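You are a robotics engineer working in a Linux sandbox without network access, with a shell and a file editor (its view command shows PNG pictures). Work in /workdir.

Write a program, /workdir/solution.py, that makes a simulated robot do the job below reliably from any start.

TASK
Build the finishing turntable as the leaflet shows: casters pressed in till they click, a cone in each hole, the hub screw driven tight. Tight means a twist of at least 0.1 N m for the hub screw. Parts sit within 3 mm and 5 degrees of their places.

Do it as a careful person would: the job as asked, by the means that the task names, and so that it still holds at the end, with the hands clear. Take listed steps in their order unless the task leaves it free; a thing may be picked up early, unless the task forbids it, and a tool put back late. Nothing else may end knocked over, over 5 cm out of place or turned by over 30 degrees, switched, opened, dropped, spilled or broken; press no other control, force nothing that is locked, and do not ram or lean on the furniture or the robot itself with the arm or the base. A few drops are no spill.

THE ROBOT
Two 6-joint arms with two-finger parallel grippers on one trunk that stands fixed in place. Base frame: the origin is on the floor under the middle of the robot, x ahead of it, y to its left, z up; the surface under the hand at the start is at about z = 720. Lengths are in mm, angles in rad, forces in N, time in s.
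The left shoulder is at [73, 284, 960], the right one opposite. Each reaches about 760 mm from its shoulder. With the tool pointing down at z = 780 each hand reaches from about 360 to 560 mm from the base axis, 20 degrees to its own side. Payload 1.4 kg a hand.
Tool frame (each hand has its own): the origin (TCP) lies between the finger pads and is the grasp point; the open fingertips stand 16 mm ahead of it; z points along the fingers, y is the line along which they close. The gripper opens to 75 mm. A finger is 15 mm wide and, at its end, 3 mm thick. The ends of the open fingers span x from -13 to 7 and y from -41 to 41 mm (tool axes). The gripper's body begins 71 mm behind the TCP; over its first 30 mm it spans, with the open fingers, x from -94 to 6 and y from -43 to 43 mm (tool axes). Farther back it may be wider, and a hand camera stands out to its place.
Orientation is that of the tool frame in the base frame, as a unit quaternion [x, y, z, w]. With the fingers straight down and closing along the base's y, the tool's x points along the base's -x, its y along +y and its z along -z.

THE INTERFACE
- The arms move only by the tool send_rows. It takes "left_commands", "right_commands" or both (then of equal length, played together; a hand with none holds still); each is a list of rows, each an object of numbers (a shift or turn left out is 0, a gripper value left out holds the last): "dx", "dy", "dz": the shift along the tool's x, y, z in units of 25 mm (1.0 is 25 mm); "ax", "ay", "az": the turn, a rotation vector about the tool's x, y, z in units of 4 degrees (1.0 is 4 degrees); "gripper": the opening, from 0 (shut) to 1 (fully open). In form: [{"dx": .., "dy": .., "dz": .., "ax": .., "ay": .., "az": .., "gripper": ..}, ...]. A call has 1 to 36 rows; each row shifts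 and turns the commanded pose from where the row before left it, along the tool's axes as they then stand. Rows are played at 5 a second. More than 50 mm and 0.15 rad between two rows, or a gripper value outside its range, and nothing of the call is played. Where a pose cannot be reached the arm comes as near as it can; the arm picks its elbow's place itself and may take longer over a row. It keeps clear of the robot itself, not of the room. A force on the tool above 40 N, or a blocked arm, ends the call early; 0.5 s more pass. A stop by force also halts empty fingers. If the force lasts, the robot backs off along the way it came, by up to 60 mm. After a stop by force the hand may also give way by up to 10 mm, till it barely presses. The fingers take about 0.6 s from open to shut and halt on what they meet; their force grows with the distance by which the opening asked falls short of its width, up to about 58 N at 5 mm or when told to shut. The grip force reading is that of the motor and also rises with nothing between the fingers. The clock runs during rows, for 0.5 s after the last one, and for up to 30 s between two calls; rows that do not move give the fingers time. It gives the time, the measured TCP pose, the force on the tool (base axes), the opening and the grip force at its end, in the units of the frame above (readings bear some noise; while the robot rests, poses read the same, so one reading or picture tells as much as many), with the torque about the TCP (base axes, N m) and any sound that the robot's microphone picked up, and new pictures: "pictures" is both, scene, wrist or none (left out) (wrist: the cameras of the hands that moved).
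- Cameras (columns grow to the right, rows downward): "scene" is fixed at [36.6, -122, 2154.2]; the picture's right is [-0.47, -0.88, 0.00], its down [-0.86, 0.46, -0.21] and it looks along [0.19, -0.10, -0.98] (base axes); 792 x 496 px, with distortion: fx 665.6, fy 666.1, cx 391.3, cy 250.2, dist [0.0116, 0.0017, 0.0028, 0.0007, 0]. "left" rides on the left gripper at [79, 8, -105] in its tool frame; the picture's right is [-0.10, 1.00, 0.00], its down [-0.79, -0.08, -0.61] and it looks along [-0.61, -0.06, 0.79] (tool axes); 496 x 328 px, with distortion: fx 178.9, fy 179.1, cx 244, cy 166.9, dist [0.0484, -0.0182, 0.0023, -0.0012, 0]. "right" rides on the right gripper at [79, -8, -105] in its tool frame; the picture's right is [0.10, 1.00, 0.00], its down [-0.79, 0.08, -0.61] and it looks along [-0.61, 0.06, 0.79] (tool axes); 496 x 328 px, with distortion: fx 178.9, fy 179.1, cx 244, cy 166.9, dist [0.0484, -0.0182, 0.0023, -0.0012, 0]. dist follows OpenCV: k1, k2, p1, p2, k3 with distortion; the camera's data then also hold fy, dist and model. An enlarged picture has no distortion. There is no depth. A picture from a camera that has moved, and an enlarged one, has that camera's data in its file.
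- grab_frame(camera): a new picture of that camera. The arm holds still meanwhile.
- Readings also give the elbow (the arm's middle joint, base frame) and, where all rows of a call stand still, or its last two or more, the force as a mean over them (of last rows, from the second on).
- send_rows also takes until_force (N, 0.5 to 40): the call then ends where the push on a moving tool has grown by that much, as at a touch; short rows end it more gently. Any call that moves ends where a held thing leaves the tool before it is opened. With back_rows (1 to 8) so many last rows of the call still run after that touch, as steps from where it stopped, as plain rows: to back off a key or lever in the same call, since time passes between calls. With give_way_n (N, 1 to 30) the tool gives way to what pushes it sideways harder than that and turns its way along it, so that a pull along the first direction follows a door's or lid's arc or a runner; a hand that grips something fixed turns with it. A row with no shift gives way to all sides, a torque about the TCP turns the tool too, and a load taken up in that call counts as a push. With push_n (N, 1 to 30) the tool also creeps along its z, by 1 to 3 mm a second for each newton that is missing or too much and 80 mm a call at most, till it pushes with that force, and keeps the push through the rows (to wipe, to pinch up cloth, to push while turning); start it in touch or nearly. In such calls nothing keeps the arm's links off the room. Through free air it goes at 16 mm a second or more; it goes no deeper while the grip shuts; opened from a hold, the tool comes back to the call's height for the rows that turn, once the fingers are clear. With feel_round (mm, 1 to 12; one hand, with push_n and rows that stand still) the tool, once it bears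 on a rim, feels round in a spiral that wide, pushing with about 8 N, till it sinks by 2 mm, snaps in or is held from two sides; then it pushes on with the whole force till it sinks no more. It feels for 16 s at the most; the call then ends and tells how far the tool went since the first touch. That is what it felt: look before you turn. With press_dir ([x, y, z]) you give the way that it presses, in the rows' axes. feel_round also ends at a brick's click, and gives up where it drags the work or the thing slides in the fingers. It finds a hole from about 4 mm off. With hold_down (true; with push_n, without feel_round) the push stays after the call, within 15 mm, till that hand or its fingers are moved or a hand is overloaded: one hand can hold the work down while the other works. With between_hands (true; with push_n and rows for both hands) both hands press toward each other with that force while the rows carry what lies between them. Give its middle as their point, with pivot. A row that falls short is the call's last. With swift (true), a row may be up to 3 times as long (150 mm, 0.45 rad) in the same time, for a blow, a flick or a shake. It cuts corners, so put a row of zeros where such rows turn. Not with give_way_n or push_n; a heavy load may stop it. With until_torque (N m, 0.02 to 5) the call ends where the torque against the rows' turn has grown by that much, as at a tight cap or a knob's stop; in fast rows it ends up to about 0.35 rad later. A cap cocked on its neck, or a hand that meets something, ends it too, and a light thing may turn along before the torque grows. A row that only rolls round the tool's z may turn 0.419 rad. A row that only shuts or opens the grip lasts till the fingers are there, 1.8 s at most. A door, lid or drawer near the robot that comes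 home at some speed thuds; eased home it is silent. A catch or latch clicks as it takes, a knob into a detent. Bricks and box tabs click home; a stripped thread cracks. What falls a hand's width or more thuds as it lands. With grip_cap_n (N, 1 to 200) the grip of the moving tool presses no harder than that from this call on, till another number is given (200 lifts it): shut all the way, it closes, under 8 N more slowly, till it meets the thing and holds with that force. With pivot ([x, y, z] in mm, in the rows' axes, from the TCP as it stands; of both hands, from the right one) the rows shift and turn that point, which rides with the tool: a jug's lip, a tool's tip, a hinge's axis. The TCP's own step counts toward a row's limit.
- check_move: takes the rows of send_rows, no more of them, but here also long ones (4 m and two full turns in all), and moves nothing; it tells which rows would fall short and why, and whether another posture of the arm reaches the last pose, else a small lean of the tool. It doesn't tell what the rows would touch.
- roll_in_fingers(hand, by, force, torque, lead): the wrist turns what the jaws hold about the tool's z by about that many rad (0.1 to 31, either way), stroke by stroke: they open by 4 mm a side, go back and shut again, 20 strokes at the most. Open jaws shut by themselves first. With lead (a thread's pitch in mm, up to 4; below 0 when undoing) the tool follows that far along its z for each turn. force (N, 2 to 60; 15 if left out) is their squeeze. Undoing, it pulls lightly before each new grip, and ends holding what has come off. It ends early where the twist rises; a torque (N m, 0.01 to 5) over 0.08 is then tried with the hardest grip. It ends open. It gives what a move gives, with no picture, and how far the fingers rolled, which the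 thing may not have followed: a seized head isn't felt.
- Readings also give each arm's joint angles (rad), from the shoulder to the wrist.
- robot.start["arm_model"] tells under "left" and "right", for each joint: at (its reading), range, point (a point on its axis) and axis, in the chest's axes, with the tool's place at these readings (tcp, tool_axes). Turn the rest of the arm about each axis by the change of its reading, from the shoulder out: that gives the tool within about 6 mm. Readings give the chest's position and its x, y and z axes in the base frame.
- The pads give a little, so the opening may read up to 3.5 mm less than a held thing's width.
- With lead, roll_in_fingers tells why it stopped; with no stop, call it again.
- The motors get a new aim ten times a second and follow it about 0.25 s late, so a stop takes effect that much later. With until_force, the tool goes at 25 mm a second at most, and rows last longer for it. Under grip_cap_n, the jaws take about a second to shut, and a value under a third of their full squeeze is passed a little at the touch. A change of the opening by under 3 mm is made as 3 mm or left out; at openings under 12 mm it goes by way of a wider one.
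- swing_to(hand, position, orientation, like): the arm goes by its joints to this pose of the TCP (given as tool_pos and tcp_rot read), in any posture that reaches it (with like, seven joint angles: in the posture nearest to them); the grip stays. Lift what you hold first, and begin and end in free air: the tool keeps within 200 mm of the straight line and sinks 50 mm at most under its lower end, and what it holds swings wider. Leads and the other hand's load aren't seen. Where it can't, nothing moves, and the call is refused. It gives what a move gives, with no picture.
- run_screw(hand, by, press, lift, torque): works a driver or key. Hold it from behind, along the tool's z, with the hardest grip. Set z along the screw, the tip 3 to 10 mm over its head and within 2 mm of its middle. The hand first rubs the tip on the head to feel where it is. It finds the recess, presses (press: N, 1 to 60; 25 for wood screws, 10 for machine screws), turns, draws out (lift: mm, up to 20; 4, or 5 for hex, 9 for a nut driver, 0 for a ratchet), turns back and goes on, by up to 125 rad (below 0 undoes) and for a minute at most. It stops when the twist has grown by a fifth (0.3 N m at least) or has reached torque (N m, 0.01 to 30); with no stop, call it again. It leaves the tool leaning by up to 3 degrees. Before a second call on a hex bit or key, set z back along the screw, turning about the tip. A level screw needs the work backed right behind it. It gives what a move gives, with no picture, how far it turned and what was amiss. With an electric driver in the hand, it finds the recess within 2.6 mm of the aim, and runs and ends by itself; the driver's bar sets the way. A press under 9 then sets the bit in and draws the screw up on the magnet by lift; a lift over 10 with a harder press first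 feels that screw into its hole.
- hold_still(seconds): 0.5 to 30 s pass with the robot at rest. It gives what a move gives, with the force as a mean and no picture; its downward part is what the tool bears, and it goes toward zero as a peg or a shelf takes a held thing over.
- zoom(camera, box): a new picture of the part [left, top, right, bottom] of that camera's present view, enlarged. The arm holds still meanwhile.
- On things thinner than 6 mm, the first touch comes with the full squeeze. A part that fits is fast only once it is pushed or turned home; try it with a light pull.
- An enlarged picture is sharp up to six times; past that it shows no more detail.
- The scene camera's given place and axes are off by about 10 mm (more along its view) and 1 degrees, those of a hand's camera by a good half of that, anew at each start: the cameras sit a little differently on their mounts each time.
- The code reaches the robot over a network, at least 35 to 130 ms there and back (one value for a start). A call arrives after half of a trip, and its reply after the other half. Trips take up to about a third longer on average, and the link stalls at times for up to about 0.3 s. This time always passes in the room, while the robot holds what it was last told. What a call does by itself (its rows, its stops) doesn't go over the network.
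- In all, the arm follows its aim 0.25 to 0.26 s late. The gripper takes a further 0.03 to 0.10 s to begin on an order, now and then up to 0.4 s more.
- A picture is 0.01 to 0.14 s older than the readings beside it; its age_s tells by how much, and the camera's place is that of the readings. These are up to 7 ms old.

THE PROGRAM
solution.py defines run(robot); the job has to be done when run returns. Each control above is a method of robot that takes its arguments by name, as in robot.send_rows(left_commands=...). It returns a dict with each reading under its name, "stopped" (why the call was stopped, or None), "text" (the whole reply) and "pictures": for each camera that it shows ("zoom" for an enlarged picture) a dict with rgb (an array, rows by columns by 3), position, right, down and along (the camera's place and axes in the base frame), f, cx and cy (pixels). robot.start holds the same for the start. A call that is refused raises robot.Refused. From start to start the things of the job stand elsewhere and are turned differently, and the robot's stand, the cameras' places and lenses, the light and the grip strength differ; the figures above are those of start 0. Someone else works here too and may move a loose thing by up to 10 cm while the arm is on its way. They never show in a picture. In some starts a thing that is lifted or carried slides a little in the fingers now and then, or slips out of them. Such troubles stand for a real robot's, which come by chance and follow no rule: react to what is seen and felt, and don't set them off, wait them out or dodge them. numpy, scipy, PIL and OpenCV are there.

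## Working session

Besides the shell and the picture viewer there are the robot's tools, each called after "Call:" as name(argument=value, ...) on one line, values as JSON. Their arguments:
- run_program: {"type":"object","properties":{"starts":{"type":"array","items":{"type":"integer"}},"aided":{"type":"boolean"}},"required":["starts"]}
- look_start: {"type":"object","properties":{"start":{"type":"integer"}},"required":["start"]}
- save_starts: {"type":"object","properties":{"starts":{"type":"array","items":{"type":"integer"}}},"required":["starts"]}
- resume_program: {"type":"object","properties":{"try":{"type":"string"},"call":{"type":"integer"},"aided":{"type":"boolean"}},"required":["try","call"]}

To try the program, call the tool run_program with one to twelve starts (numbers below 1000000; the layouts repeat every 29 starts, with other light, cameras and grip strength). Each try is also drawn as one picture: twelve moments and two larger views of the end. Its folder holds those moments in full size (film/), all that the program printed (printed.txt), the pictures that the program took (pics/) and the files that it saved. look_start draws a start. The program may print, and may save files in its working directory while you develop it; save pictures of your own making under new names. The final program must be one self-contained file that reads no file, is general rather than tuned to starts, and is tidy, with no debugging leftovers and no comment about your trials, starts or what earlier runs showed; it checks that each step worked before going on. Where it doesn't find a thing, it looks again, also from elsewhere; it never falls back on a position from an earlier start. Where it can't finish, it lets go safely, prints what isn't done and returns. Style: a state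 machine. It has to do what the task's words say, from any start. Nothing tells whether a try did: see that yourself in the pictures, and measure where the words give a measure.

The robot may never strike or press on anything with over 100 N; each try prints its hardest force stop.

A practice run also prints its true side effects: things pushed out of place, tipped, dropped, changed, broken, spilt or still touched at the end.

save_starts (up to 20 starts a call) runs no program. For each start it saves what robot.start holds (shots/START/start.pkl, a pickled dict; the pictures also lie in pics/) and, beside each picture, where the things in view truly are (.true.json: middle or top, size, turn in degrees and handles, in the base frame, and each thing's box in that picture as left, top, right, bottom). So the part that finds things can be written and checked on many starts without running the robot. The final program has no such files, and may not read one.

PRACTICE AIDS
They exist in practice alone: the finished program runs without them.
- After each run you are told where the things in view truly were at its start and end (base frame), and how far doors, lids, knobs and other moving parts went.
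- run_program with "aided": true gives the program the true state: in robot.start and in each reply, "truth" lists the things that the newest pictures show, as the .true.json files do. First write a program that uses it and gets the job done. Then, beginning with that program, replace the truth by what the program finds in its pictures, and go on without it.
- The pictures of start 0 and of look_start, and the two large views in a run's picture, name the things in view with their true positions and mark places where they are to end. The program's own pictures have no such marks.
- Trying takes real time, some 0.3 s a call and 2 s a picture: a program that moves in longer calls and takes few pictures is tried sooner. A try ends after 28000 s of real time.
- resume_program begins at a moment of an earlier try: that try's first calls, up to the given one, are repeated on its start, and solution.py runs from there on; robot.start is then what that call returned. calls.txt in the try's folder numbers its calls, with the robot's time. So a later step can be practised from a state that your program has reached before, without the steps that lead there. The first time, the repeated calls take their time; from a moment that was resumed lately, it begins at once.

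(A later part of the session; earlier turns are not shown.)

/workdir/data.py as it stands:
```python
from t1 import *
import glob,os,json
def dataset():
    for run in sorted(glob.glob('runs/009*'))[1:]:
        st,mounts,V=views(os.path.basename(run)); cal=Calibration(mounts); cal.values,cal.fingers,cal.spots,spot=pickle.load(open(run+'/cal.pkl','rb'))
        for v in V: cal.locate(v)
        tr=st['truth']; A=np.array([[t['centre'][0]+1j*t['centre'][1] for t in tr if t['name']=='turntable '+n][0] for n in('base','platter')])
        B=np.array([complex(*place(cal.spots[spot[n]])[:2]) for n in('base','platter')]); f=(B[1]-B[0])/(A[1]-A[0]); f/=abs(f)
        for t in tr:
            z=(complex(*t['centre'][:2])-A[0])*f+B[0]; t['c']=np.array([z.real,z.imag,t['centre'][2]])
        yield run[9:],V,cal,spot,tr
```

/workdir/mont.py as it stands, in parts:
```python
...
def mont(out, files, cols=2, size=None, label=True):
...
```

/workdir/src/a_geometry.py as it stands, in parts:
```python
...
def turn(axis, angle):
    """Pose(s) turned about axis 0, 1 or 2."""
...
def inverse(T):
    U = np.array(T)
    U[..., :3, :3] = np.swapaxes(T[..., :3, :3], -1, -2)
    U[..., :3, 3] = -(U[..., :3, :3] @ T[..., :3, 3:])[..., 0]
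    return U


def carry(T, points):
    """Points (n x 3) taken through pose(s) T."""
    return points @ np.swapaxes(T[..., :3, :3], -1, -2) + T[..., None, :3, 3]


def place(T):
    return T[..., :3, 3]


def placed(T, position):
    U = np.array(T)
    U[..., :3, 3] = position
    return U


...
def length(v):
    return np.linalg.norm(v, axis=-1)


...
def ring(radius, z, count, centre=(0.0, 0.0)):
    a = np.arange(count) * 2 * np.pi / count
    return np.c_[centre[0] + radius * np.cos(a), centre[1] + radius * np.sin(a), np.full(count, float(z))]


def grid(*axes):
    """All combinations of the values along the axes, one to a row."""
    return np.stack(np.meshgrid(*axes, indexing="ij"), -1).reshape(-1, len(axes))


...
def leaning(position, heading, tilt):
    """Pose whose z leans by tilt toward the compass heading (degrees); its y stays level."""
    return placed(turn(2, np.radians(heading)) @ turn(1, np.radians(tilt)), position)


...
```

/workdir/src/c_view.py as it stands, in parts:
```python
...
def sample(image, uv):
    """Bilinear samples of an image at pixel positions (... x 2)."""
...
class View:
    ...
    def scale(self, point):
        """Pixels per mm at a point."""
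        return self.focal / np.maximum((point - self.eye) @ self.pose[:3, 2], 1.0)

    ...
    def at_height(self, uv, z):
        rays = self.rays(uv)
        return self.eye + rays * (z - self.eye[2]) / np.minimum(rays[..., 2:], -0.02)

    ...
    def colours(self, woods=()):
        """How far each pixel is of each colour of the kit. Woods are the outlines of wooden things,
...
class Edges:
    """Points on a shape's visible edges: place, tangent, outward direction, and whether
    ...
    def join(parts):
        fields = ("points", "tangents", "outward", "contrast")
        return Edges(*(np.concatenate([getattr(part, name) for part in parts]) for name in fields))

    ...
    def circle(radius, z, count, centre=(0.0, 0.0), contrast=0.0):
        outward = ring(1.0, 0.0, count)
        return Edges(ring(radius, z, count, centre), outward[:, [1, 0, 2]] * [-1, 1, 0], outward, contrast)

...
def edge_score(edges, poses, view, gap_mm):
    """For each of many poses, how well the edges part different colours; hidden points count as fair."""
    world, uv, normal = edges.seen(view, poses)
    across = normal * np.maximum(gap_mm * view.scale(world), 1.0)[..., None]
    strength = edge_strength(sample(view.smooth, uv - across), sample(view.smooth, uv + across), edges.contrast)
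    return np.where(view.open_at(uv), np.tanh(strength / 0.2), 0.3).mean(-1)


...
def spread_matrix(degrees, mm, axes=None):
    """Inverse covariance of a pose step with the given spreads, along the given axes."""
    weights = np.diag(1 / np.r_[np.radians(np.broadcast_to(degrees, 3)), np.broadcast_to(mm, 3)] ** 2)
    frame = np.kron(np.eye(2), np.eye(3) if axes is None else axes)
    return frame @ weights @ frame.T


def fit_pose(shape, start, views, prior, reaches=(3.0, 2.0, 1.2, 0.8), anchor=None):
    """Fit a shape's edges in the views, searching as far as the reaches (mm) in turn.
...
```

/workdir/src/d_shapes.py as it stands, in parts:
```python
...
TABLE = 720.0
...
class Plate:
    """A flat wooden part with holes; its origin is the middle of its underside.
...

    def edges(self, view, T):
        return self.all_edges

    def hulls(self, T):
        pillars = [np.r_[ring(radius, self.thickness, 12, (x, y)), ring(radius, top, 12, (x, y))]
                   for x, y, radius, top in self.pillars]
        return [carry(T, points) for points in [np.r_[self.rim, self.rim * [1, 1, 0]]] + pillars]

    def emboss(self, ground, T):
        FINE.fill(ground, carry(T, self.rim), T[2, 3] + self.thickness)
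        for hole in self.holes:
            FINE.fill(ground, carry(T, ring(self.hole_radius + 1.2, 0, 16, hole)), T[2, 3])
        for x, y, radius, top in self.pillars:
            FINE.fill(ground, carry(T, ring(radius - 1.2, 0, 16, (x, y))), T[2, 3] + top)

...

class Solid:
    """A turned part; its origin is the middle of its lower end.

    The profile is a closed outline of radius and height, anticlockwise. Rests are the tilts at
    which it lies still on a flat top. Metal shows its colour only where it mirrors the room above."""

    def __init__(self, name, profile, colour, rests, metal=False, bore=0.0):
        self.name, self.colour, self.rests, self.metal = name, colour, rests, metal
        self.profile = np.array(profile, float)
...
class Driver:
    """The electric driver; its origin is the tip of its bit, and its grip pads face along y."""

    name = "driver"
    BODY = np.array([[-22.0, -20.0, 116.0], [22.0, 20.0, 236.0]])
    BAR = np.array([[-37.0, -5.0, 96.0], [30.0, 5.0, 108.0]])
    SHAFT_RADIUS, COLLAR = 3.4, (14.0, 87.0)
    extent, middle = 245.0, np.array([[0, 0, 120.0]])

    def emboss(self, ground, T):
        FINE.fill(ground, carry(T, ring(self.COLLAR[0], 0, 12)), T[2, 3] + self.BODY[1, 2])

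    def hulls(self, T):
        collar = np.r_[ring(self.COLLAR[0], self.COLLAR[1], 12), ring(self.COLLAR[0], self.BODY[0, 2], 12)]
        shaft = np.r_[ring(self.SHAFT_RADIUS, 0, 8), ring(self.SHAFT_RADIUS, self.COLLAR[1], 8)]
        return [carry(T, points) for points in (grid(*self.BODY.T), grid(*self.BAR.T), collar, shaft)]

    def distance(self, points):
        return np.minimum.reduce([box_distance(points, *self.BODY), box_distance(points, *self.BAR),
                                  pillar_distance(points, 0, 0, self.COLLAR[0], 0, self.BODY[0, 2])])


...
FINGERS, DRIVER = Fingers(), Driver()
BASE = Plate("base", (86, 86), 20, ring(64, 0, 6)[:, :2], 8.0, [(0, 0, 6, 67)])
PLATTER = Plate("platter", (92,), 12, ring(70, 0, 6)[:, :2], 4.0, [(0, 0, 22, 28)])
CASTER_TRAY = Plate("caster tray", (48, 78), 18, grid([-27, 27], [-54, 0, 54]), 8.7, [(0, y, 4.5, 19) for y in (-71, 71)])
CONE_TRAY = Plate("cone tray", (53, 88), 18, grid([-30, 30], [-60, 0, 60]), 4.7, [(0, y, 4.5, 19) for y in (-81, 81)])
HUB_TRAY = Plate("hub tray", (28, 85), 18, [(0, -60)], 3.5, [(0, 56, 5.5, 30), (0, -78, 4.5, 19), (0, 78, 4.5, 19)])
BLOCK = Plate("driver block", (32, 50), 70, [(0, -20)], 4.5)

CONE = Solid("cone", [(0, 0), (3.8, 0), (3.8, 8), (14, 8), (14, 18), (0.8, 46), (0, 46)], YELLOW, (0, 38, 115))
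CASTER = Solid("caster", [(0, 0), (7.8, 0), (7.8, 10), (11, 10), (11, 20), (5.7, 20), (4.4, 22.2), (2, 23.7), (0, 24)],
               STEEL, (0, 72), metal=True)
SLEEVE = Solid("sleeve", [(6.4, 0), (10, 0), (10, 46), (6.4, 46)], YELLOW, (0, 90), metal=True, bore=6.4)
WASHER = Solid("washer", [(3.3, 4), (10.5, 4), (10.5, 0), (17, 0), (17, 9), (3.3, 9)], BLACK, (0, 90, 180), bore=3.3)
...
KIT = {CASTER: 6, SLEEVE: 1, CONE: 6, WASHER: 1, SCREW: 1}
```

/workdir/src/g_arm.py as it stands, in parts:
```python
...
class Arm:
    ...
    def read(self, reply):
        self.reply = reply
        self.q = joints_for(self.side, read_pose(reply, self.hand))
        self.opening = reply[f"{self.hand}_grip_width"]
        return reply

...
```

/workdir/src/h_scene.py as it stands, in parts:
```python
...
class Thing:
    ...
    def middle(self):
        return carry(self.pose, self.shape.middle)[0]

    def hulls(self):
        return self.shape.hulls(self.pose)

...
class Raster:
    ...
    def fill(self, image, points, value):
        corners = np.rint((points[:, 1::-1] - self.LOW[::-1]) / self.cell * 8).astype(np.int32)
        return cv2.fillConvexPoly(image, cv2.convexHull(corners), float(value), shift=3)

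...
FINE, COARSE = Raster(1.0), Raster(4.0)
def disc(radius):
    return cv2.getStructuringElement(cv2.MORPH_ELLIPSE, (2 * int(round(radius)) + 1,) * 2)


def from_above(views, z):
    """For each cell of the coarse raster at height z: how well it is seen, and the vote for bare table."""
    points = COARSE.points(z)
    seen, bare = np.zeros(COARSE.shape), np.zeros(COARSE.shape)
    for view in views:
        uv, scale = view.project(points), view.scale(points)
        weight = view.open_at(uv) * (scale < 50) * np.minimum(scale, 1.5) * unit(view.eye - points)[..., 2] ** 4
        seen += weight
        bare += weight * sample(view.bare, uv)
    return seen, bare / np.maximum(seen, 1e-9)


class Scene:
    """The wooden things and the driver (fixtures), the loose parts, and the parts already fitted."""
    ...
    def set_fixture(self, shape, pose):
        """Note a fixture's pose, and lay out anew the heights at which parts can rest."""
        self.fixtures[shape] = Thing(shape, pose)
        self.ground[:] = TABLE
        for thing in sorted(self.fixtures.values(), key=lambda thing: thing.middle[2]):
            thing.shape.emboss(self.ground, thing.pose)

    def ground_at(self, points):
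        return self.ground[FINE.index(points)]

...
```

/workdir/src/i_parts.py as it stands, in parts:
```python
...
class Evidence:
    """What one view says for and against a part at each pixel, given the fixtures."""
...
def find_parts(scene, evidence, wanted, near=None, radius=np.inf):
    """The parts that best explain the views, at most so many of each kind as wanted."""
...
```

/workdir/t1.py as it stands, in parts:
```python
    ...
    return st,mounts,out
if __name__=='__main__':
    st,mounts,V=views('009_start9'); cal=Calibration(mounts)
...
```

View /workdir/view/a.png

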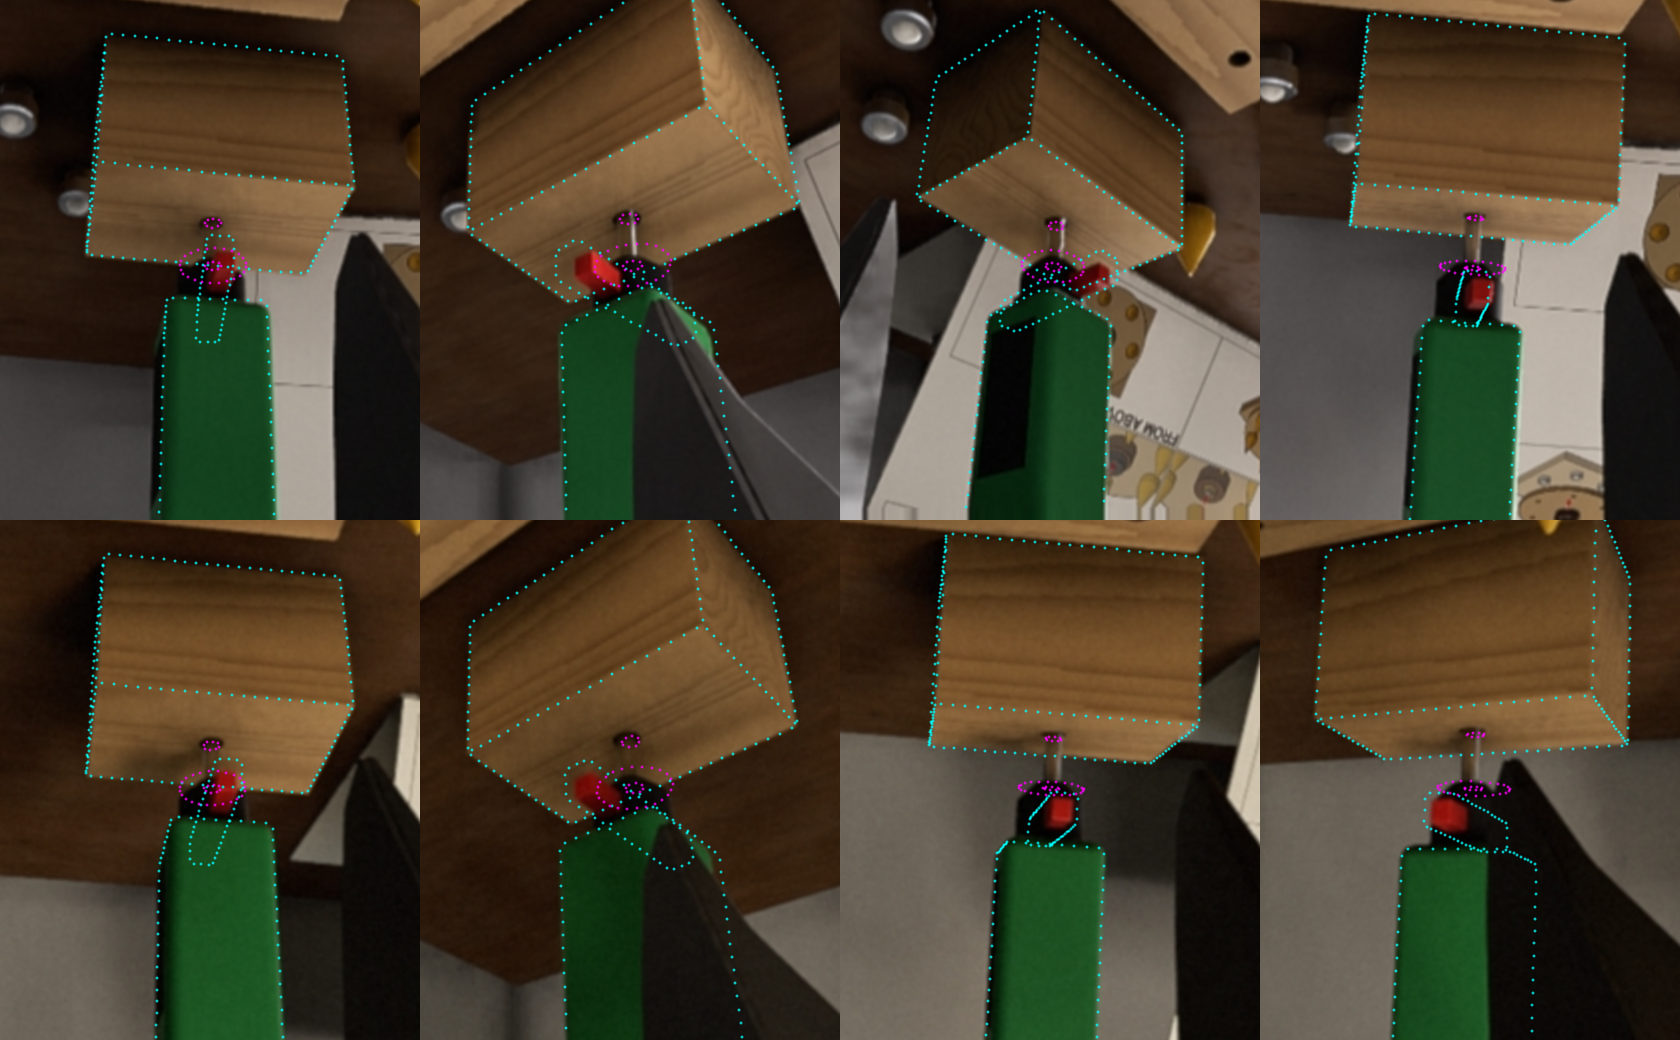

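```bash
cd /workdir && python - <<'E'
s=open('/workdir/src/d_shapes.py').read()
s=s.replace('''    BODY = np.array([[-22.0, -20.0, 116.0], [22.0, 20.0, 236.0]])
    BAR = np.array([[-37.0, -5.0, 96.0], [30.0, 5.0, 108.0]])''','''    BODY = np.array([[-20.0, -19.7, 114.0], [20.0, 19.7, 244.0]])
    BAR = np.array([[-28.0, -4.0, 98.0], [20.0, 4.0, 106.0]])''')
s=s.replace('''    def emboss(self, ground, T):
        FINE.fill(ground, carry(T, ring(self.COLLAR''','''    def edges(self, view, T):
        eye = carry(inverse(T), view.eye[None])[0]
        body = Edges.box(*self.BODY, eye, outline_only=True)
        body.points[:, :2] *= 1 - 0.05 * abs(np.sin(2 * np.arctan2(eye[1], eye[0])))
        bar = Edges.box(self.BAR[0], self.BAR[1] * [-0.8, 1, 1], eye, outline_only=True)
        return Edges.join([body[body.points[:, 2] < 235], bar[bar.points[:, 0] < -16.1]])

    def emboss(self, ground, T):
        FINE.fill(ground, carry(T, ring(self.COLLAR''')
s=s.replace('''BLOCK = Plate("driver block", (32, 50), 70, [(0, -20)], 4.5)''','''BLOCK = Block("driver block", (35, 52.5), 70, [(0, 0)], 4.5)''')
s=s.replace('''class Solid:''','''class Block(Plate):
    """A plate so thick that its sides show."""

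    def edges(self, view, T):
        return Edges.box(self.rim[2] * [1, 1, 0], self.rim[0], carry(inverse(T), view.eye[None])[0], outline_only=True)


class Solid:''')
open('/workdir/src/d_shapes.py','w').write(s)
s=open('/workdir/src/h_scene.py').read()
s=s.replace('''def from_above(views, z):
    """For each cell of the coarse raster at height z: how well it is seen, and the vote for bare table."""
    points = COARSE.points(z)
    seen, bare = np.zeros(COARSE.shape), np.zeros(COARSE.shape)''','''def from_above(views, z, colour):
    """For each cell of the coarse raster at height z: how well it is seen, and the vote for a colour."""
    points = COARSE.points(z)
    seen, votes = np.zeros(COARSE.shape), np.zeros(COARSE.shape)''')
s=s.replace('''        bare += weight * sample(view.bare, uv)
    return seen, bare / np.maximum(seen, 1e-9)
''','''        votes += weight * sample(view.colours()[..., colour].copy(), uv)
    return seen, votes / np.maximum(seen, 1e-9)
''')
s=s.replace('''    def ground_at(self, points):''','''    def covered(self, things, margin):
        """The cells of the coarse raster that lie under these things or within a margin of them."""
        mask = np.zeros(COARSE.shape, np.uint8)
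        for hull in (hull for thing in things for hull in thing.hulls()):
            COARSE.fill(mask, hull, 1)
        return cv2.dilate(mask, disc(margin / COARSE.cell)) > 0

    def map_clutter(self, views):
        """Mark as crowded all that is neither table nor kit: the floor, the wall, the leaflet and other kits."""
        seen, brown = from_above(views, TABLE + 5, BROWN)
        foreign = ((brown < 0.35) | (seen < 0.01)) & ~self.covered(self.fixtures.values(), 12)
        self.foreign = foreign.astype(np.uint8)
        self.crowded = cv2.morphologyEx(cv2.morphologyEx(self.foreign, cv2.MORPH_OPEN, disc(6)), cv2.MORPH_CLOSE, disc(14)) > 0

    def ground_at(self, points):''')
open('/workdir/src/h_scene.py','w').write(s)
E
cat >> src/f_plates.py <<'E'


LEVEL = spread_matrix((0.05, 0.05, 30), (30, 30, 0.1))


def find_board(plate, views, taken):
    """The pose of an oblong plate on the table, told by its outline alone, or None.
    Taken are the cells of the coarse raster that other plates cover."""
    seen, bare = from_above(views, TABLE + plate.thickness, BARE)
    wooden = np.where((seen > 0.05) & ~taken, 1 - 2 * bare, 0).astype(np.float32)
    span = COARSE.cell * np.arange(-32, 33)
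    trials = []
    for heading in range(0, 180, 5):
        local = abs(carry(turn(2, -np.radians(heading)), grid(span, span, [0]))[:, :2]) - plate.half
        depth = local.max(1).reshape(len(span), -1)
        inside, around = depth < -2, (depth > 4) & (depth < 20)
        match = cv2.filter2D(wooden, -1, (inside / inside.sum() - around / around.sum()).astype(np.float32))
        cell = np.unravel_index(match.argmax(), match.shape)
        trials.append((match.max(), leaning([*(COARSE.LOW + COARSE.cell * np.array(cell)), TABLE], heading, 0)))
    match, start = max(trials, key=lambda trial: trial[0])
    fits = [fit_pose(plate, start @ turn(2, angle), views, LEVEL, (8.0, 4.0, 2.0, 1.2)) for angle in (0, np.pi)]
    best = max(fits, key=lambda fit: fit.support)
    return best.pose if match > 0.7 and best.support > 0.35 else None


def find_driver(views):
    """The poses of the driver's block and of the driver standing in it, or None."""
    bars = []
    for view in views:
        maps = view.colours()
        beside_green = cv2.dilate((maps[..., GREEN] > 0.7).astype(np.uint8), disc(view.focal / 18))
        rows, columns = np.nonzero(maps[..., RED] * beside_green * view.clear)
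        if len(rows) > 3:
            bars.append((view, view.at_height([np.median(columns), np.median(rows)], DRIVER.REST + DRIVER.BAR[:, 2].mean())))
    if not bars:
        return None
    views, bar = [view for view, _ in bars], np.median([point for _, point in bars], axis=0)
    across = np.arange(-45, 46, 3.0)
    spots = grid(bar[0] + across, bar[1] + across, [TABLE], range(0, 180, 10))
    poses = leaning(spots[:, :3], spots[:, 3], 0)
    scores = np.zeros(len(poses))
    for heading in range(0, 180, 10):
        some = spots[:, 3] == heading
        scores[some] = sum(edge_score(BLOCK.edges(view, placed(poses[some][0], bar * [1, 1, 0] + [0, 0, TABLE])), poses[some], view, 3.0)
                           for view in views)
    block = fit_pose(BLOCK, poses[scores.argmax()], views, LEVEL, (5.0, 3.0, 1.5, 1.0))
    away = place(block.pose) - bar
    start = leaning([*place(block.pose)[:2], DRIVER.REST], np.degrees(np.arctan2(away[1], away[0])), 0)
    driver = fit_pose(DRIVER, start, views, spread_matrix((0.5, 0.5, 10), 0.5))
    return (block.pose, driver.pose) if block.support > 0.35 else None
E
sed -i 's/    SHAFT_RADIUS, COLLAR = 3.4, (14.0, 87.0)/    SHAFT_RADIUS, COLLAR, REST = 3.4, (14.0, 87.0), TABLE + 6/' src/d_shapes.py
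cat > t6.py <<'E'
from data import *
import sys,time
NAMES={'painting cone':CONE,'ball caster':CASTER,'bronze sleeve':SLEEVE,'hub washer':WASHER}
def build(V,cal,spot):
    sc=Scene(); sc.set_fixture(BASE,cal.spots[spot['base']]); sc.set_fixture(PLATTER,cal.spots[spot['platter']])
    for p in (CASTER_TRAY,CONE_TRAY,HUB_TRAY):
        T=find_board(p,V,sc.covered(sc.fixtures.values(),4))
        if T is None: print('  no',p.name)
        else: sc.set_fixture(p,T)
    r=find_driver(V)
    if r: sc.set_fixture(BLOCK,r[0]); sc.set_fixture(DRIVER,r[1])
    else: print('  no driver')
    sc.map_clutter(V); return sc
def draw(v,things,k=1):
    im=cv2.resize(np.ascontiguousarray(v.rgb[...,::-1]),None,fx=k,fy=k)
    for t in things:
        if v.scale(t.middle)<50:
            for u in t.shape.edges(v,t.pose).seen(v,t.pose)[1]:
                if abs(u).max()<3000: cv2.circle(im,tuple(np.rint((u+.5)*k-.5).astype(int)),0,(255,255,0),-1)
    return im
if __name__=='__main__':
  ims=[]
  for name,V,cal,spot,tr in dataset():
    if len(sys.argv)>1 and name not in sys.argv[1:]: continue
    t0=time.time(); sc=build(V,cal,spot); t1_=time.time()
    parts=find_parts(sc,[Evidence(v,sc) for v in V],KIT)
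    out=[]
    for t in tr:
        if t['name'] in NAMES:
            c=[p for p in parts if p.shape is NAMES[t['name']] and length(p.middle-t['c'])<25]
            if not c: out.append(f"MISS {t['name']} {t['c']} {t['tilt']}"); continue
            p=min(c,key=lambda p:length(p.middle-t['c'])); p.ok=1
            if abs(p.spot[3]-t['tilt'])>8 or length(p.middle-t['c'])>7 or p.agreement<.4: out.append(f"off {t['name']} {p.middle-t['c']} tilt {p.spot[3]:.0f}/{t['tilt']} a={p.agreement:.2f}")
    for p in parts:
        if not hasattr(p,'ok'): out.append(f"extra {p.shape.name} {p.middle.round()} t{p.spot[3]:.0f} a={p.agreement:.2f} g={p.gain:.0f}")
    print(name,f'{t1_-t0:.0f}s {time.time()-t1_:.0f}s',len(parts),*out,sep='\n   ' if out else ' ')
    im=np.dstack([sc.foreign*120,sc.crowded*120,sc.covered([*sc.fixtures.values(),*parts],0)*255]).astype(np.uint8)[::-1,::-1]
    im=np.ascontiguousarray(im); cv2.putText(im,name,(4,14),0,.5,(0,255,255)); ims.append(im)
  mont('view/a.png',ims,3,(480,240))
E
time python t6.py
```

```text
  no caster tray
  no cone tray
  no driver
start11
   6s 69s
   13
   MISS bronze sleeve [235.44 183.24 743.  ] 0
   MISS painting cone [292.39  86.21 743.  ] 0
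   off painting cone [-1.39 -0.58  0.  ] tilt 0/0 a=0.17
   MISS painting cone [366.34  -2.83 743.  ] 0
   MISS painting cone [ 391.16 -323.84  743.  ] 0
   MISS painting cone [ 477.2  -258.89  743.  ] 0
   MISS painting cone [ 381.26 -141.84  743.  ] 0
   MISS ball caster [423.32 -30.86 732.  ] 0
   MISS ball caster [ 328.18 -286.81  732.  ] 0
   off ball caster [1.48 0.25 0.  ] tilt 0/0 a=0.30
   MISS ball caster [226.36  39.25 732.  ] 0
   MISS ball caster [ 556.21 -244.93  732.  ] 0
   MISS ball caster [ 232.18 -294.76  732.  ] 0
   extra caster [ 609. -236.  731.] t72 a=0.49 g=185
   extra cone [ 523. -252.  731.] t115 a=0.38 g=218
   extra caster [372. 487. 731.] t72 a=0.32 g=177
   extra caster [244. 385. 751.] t137 a=0.61 g=83
   extra screw [410. 542. 724.] t81 a=0.64 g=67
   extra sleeve [671.  76. 743.] t0 a=0.23 g=164
   extra cone [ 441. -324.  731.] t115 a=0.18 g=143
   extra cone [332. 610. 731.] t115 a=0.33 g=55
   extra caster [ 275. -303.  732.] t0 a=0.16 g=66
   extra caster [384. 477. 731.] t72 a=0.21 g=42
start13
   7s 28s
   15
   MISS bronze sleeve [443.42 239.87 743.  ] 0
   MISS hub washer [341.7  138.58 724.  ] 0
   off painting cone [ 0.09  3.2  -0.25] tilt 22/0 a=0.67
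   off painting cone [  2.31  -8.59 -12.42] tilt 115/0 a=0.63
   off painting cone [ 6.46 -8.51  0.58] tilt 115/115 a=0.46
   off ball caster [ 5.8  -1.16 -0.87] tilt 72/0 a=0.52
   off ball caster [ 6.15  1.54 -0.87] tilt 72/0 a=0.31
   extra washer [1192.  744.  737.] t90 a=0.70 g=719
   extra sleeve [313. 605. 730.] t90 a=0.51 g=499
   extra screw [340. 352. 724.] t81 a=0.54 g=57
start14
   3s 37s
   15
   MISS bronze sleeve [499.46 217.84 743.  ] 0
   off hub washer [-0.16  0.25  0.5 ] tilt 180/0 a=0.72
   off painting cone [  6.8    4.5  -12.42] tilt 115/0 a=0.68
   MISS ball caster [ 672.44 -208.57  732.  ] 0
   off ball caster [ 0.76 -2.44 -0.87] tilt 72/0 a=0.62
   off ball caster [ 1.51 -1.44 -0.87] tilt 72/0 a=0.47
   extra sleeve [288. 586. 730.] t90 a=0.41 g=400
   extra caster [ 183. -262.  731.] t72 a=0.52 g=90
   extra screw [ 686. -206.  724.] t81 a=0.65 g=35
start17
   5s 49s
   15
   MISS bronze sleeve [ 228.02 -107.47  743.  ] 0
   off painting cone [14.3   4.92 10.46] tilt 38/115 a=0.66
   off painting cone [ -1.83  -2.58 -12.42] tilt 115/0 a=0.64
   off ball caster [2.66 0.31 1.53] tilt 132/0 a=0.44
   off ball caster [ 1.07 -4.69 -0.87] tilt 72/0 a=0.56
   MISS ball caster [ 388.71 -608.54  732.  ] 0
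   off ball caster [ 2.2  -1.56 -0.87] tilt 72/0 a=0.43
   extra sleeve [311. 243. 730.] t90 a=0.40 g=388
   extra caster [590. 461. 731.] t72 a=0.44 g=217
   extra screw [661. 527. 724.] t81 a=0.47 g=75
  no hub tray
start18
   4s 20s
   15
   off bronze sleeve [-1.82 -2.23  1.  ] tilt 90/90 a=0.23
   off painting cone [  9.21   0.68 -12.42] tilt 115/0 a=0.80
   off ball caster [ 6.69  1.86 -0.87] tilt 72/0 a=0.50
   off ball caster [ 4.78 -2.01 -0.87] tilt 72/0 a=0.59
   off ball caster [ 0.2 -0.9  0. ] tilt 0/0 a=0.34
   extra screw [387.   9. 724.] t81 a=0.52 g=81
start2
   4s 42s
   15
   MISS bronze sleeve [332.08 403.98 729.  ] 90
   off hub washer [-1.48  0.56  0.5 ] tilt 180/0 a=0.77
   off painting cone [ 0.25  0.07 -1.24] tilt 159/0 a=0.75
   off painting cone [  6.67  -1.91 -12.42] tilt 115/0 a=0.62
   off painting cone [  7.55  -0.04 -12.42] tilt 115/0 a=0.63
   off ball caster [ 5.38 -2.1  -0.87] tilt 72/0 a=0.37
   MISS ball caster [ 664.31 -162.3   732.  ] 0
   extra sleeve [316. 601. 730.] t90 a=0.37 g=343
   extra screw [334.  90. 724.] t81 a=0.49 g=73
   extra caster [655. 245. 731.] t72 a=0.25 g=81
start22
   7s 29s
   15
   MISS bronze sleeve [409.23 215.97 743.  ] 0
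   off hub washer [0.07 0.17 0.48] tilt 180/0 a=0.69
   off painting cone [  6.47  -0.92 -12.42] tilt 115/0 a=0.75
   off ball caster [ 2.68 -0.26 -0.87] tilt 72/0 a=0.39
   off ball caster [0.09 0.65 0.  ] tilt 0/0 a=0.26
   off ball caster [ 0.09 -0.27  0.  ] tilt 0/0 a=0.40
   off ball caster [ 0.82 -1.73 -0.87] tilt 72/0 a=0.49
   extra sleeve [634. 200. 743.] t0 a=0.26 g=161
   extra screw [ 392. -125.  724.] t81 a=0.37 g=47
start25
   5s 37s
   15
   MISS bronze sleeve [ 290.3  -132.06  743.  ] 0
   off painting cone [  3.29  -4.1  -12.42] tilt 115/0 a=0.86
   off painting cone [ -1.02  -1.95 -12.42] tilt 115/0 a=0.83
   off painting cone [ -2.14   7.06 -12.42] tilt 115/0 a=0.50
   off painting cone [  6.69  -0.19 -12.42] tilt 115/0 a=0.69
   off painting cone [10.17 -6.75 -8.42] tilt 115/63 a=0.65
   off ball caster [ 4.54 -0.8  -0.87] tilt 72/0 a=0.50
   off ball caster [ 4.94 -3.33 -0.87] tilt 72/0 a=0.51
   off ball caster [ 4.69 -1.66 -0.87] tilt 72/0 a=0.44
   off ball caster [ 5.44  1.87 -0.87] tilt 72/0 a=0.43
   extra screw [ 293. -267.  724.] t81 a=0.62 g=96
   extra sleeve [ 701. -311.  743.] t0 a=0.28 g=115
start26
   5s 23s
   15
   MISS bronze sleeve [244.36 263.76 743.  ] 0
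   off hub washer [ 0.81 -1.5   0.46] tilt 180/0 a=0.60
   off painting cone [ 11.7    1.16 -12.42] tilt 115/0 a=0.84
   MISS ball caster [ 690.34 -177.34  732.  ] 0
   off ball caster [ 6.58  0.62 -0.87] tilt 72/0 a=0.49
   extra sleeve [350. 601. 730.] t90 a=0.64 g=414
   extra screw [278. 114. 724.] t81 a=0.74 g=113
   extra caster [ 200. -213.  732.] t0 a=0.46 g=138
  no hub tray
start4
   4s 77s
   15
   MISS bronze sleeve [330.4  220.43 743.  ] 0
   off hub washer [  1.68 -13.38   0.5 ] tilt 0/0 a=0.70
   MISS painting cone [ 411.84 -508.64  743.  ] 0
   off painting cone [17.11  0.75 -2.54] tilt 38/0 a=0.71
   off painting cone [21.24  7.33  0.  ] tilt 0/0 a=0.82
   off painting cone [  3.16 -14.58   0.  ] tilt 0/0 a=0.57
   off painting cone [ 11.43 -10.29  -9.42] tilt 115/36 a=0.65
   MISS painting cone [ 571.41 -340.94  740.  ] 45
   off ball caster [ 7.03 -7.62 -0.87] tilt 72/0 a=0.53
   MISS ball caster [ 402.31 -172.25  732.  ] 0
   off ball caster [24.01 -2.24 -0.87] tilt 72/0 a=0.40
   MISS ball caster [ 290.05 -486.45  732.  ] 0
   MISS ball caster [331.36 -94.34 732.  ] 0
   MISS ball caster [ 260.94 -412.34  732.  ] 0
   extra cone [416. 427. 740.] t38 a=0.69 g=580
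   extra cone [ 440. -519.  731.] t115 a=0.79 g=462
   extra caster [ 280. -429.  732.] t0 a=0.81 g=383
   extra sleeve [550. 614. 730.] t90 a=0.48 g=462
   extra caster [ 313. -501.  732.] t0 a=0.60 g=310
   extra caster [341. 416. 731.] t72 a=0.31 g=153
   extra caster [738. 170. 731.] t72 a=0.36 g=127
   extra screw [487. 522. 724.] t81 a=0.29 g=46
  no driver
start9
   4s 20s
   15
   off bronze sleeve [ 0.09 -0.08  0.  ] tilt 0/0 a=0.32
   off painting cone [  0.38  -4.94 -12.42] tilt 115/0 a=0.70
   off painting cone [  5.97   2.35 -12.42] tilt 115/0 a=0.74
   off painting cone [7.25 6.66 0.58] tilt 115/115 a=0.92
   off ball caster [ 2.55 -0.18 -0.87] tilt 72/0 a=0.35
   off ball caster [ 1.32 -0.15  0.  ] tilt 0/0 a=0.34
   off ball caster [ 2.64 -1.41 -0.87] tilt 72/0 a=0.40
   extra screw [ 749. -135.  724.] t81 a=0.23 g=18
real	8m8.969s
user	8m7.167s
sys	0m2.385s
```

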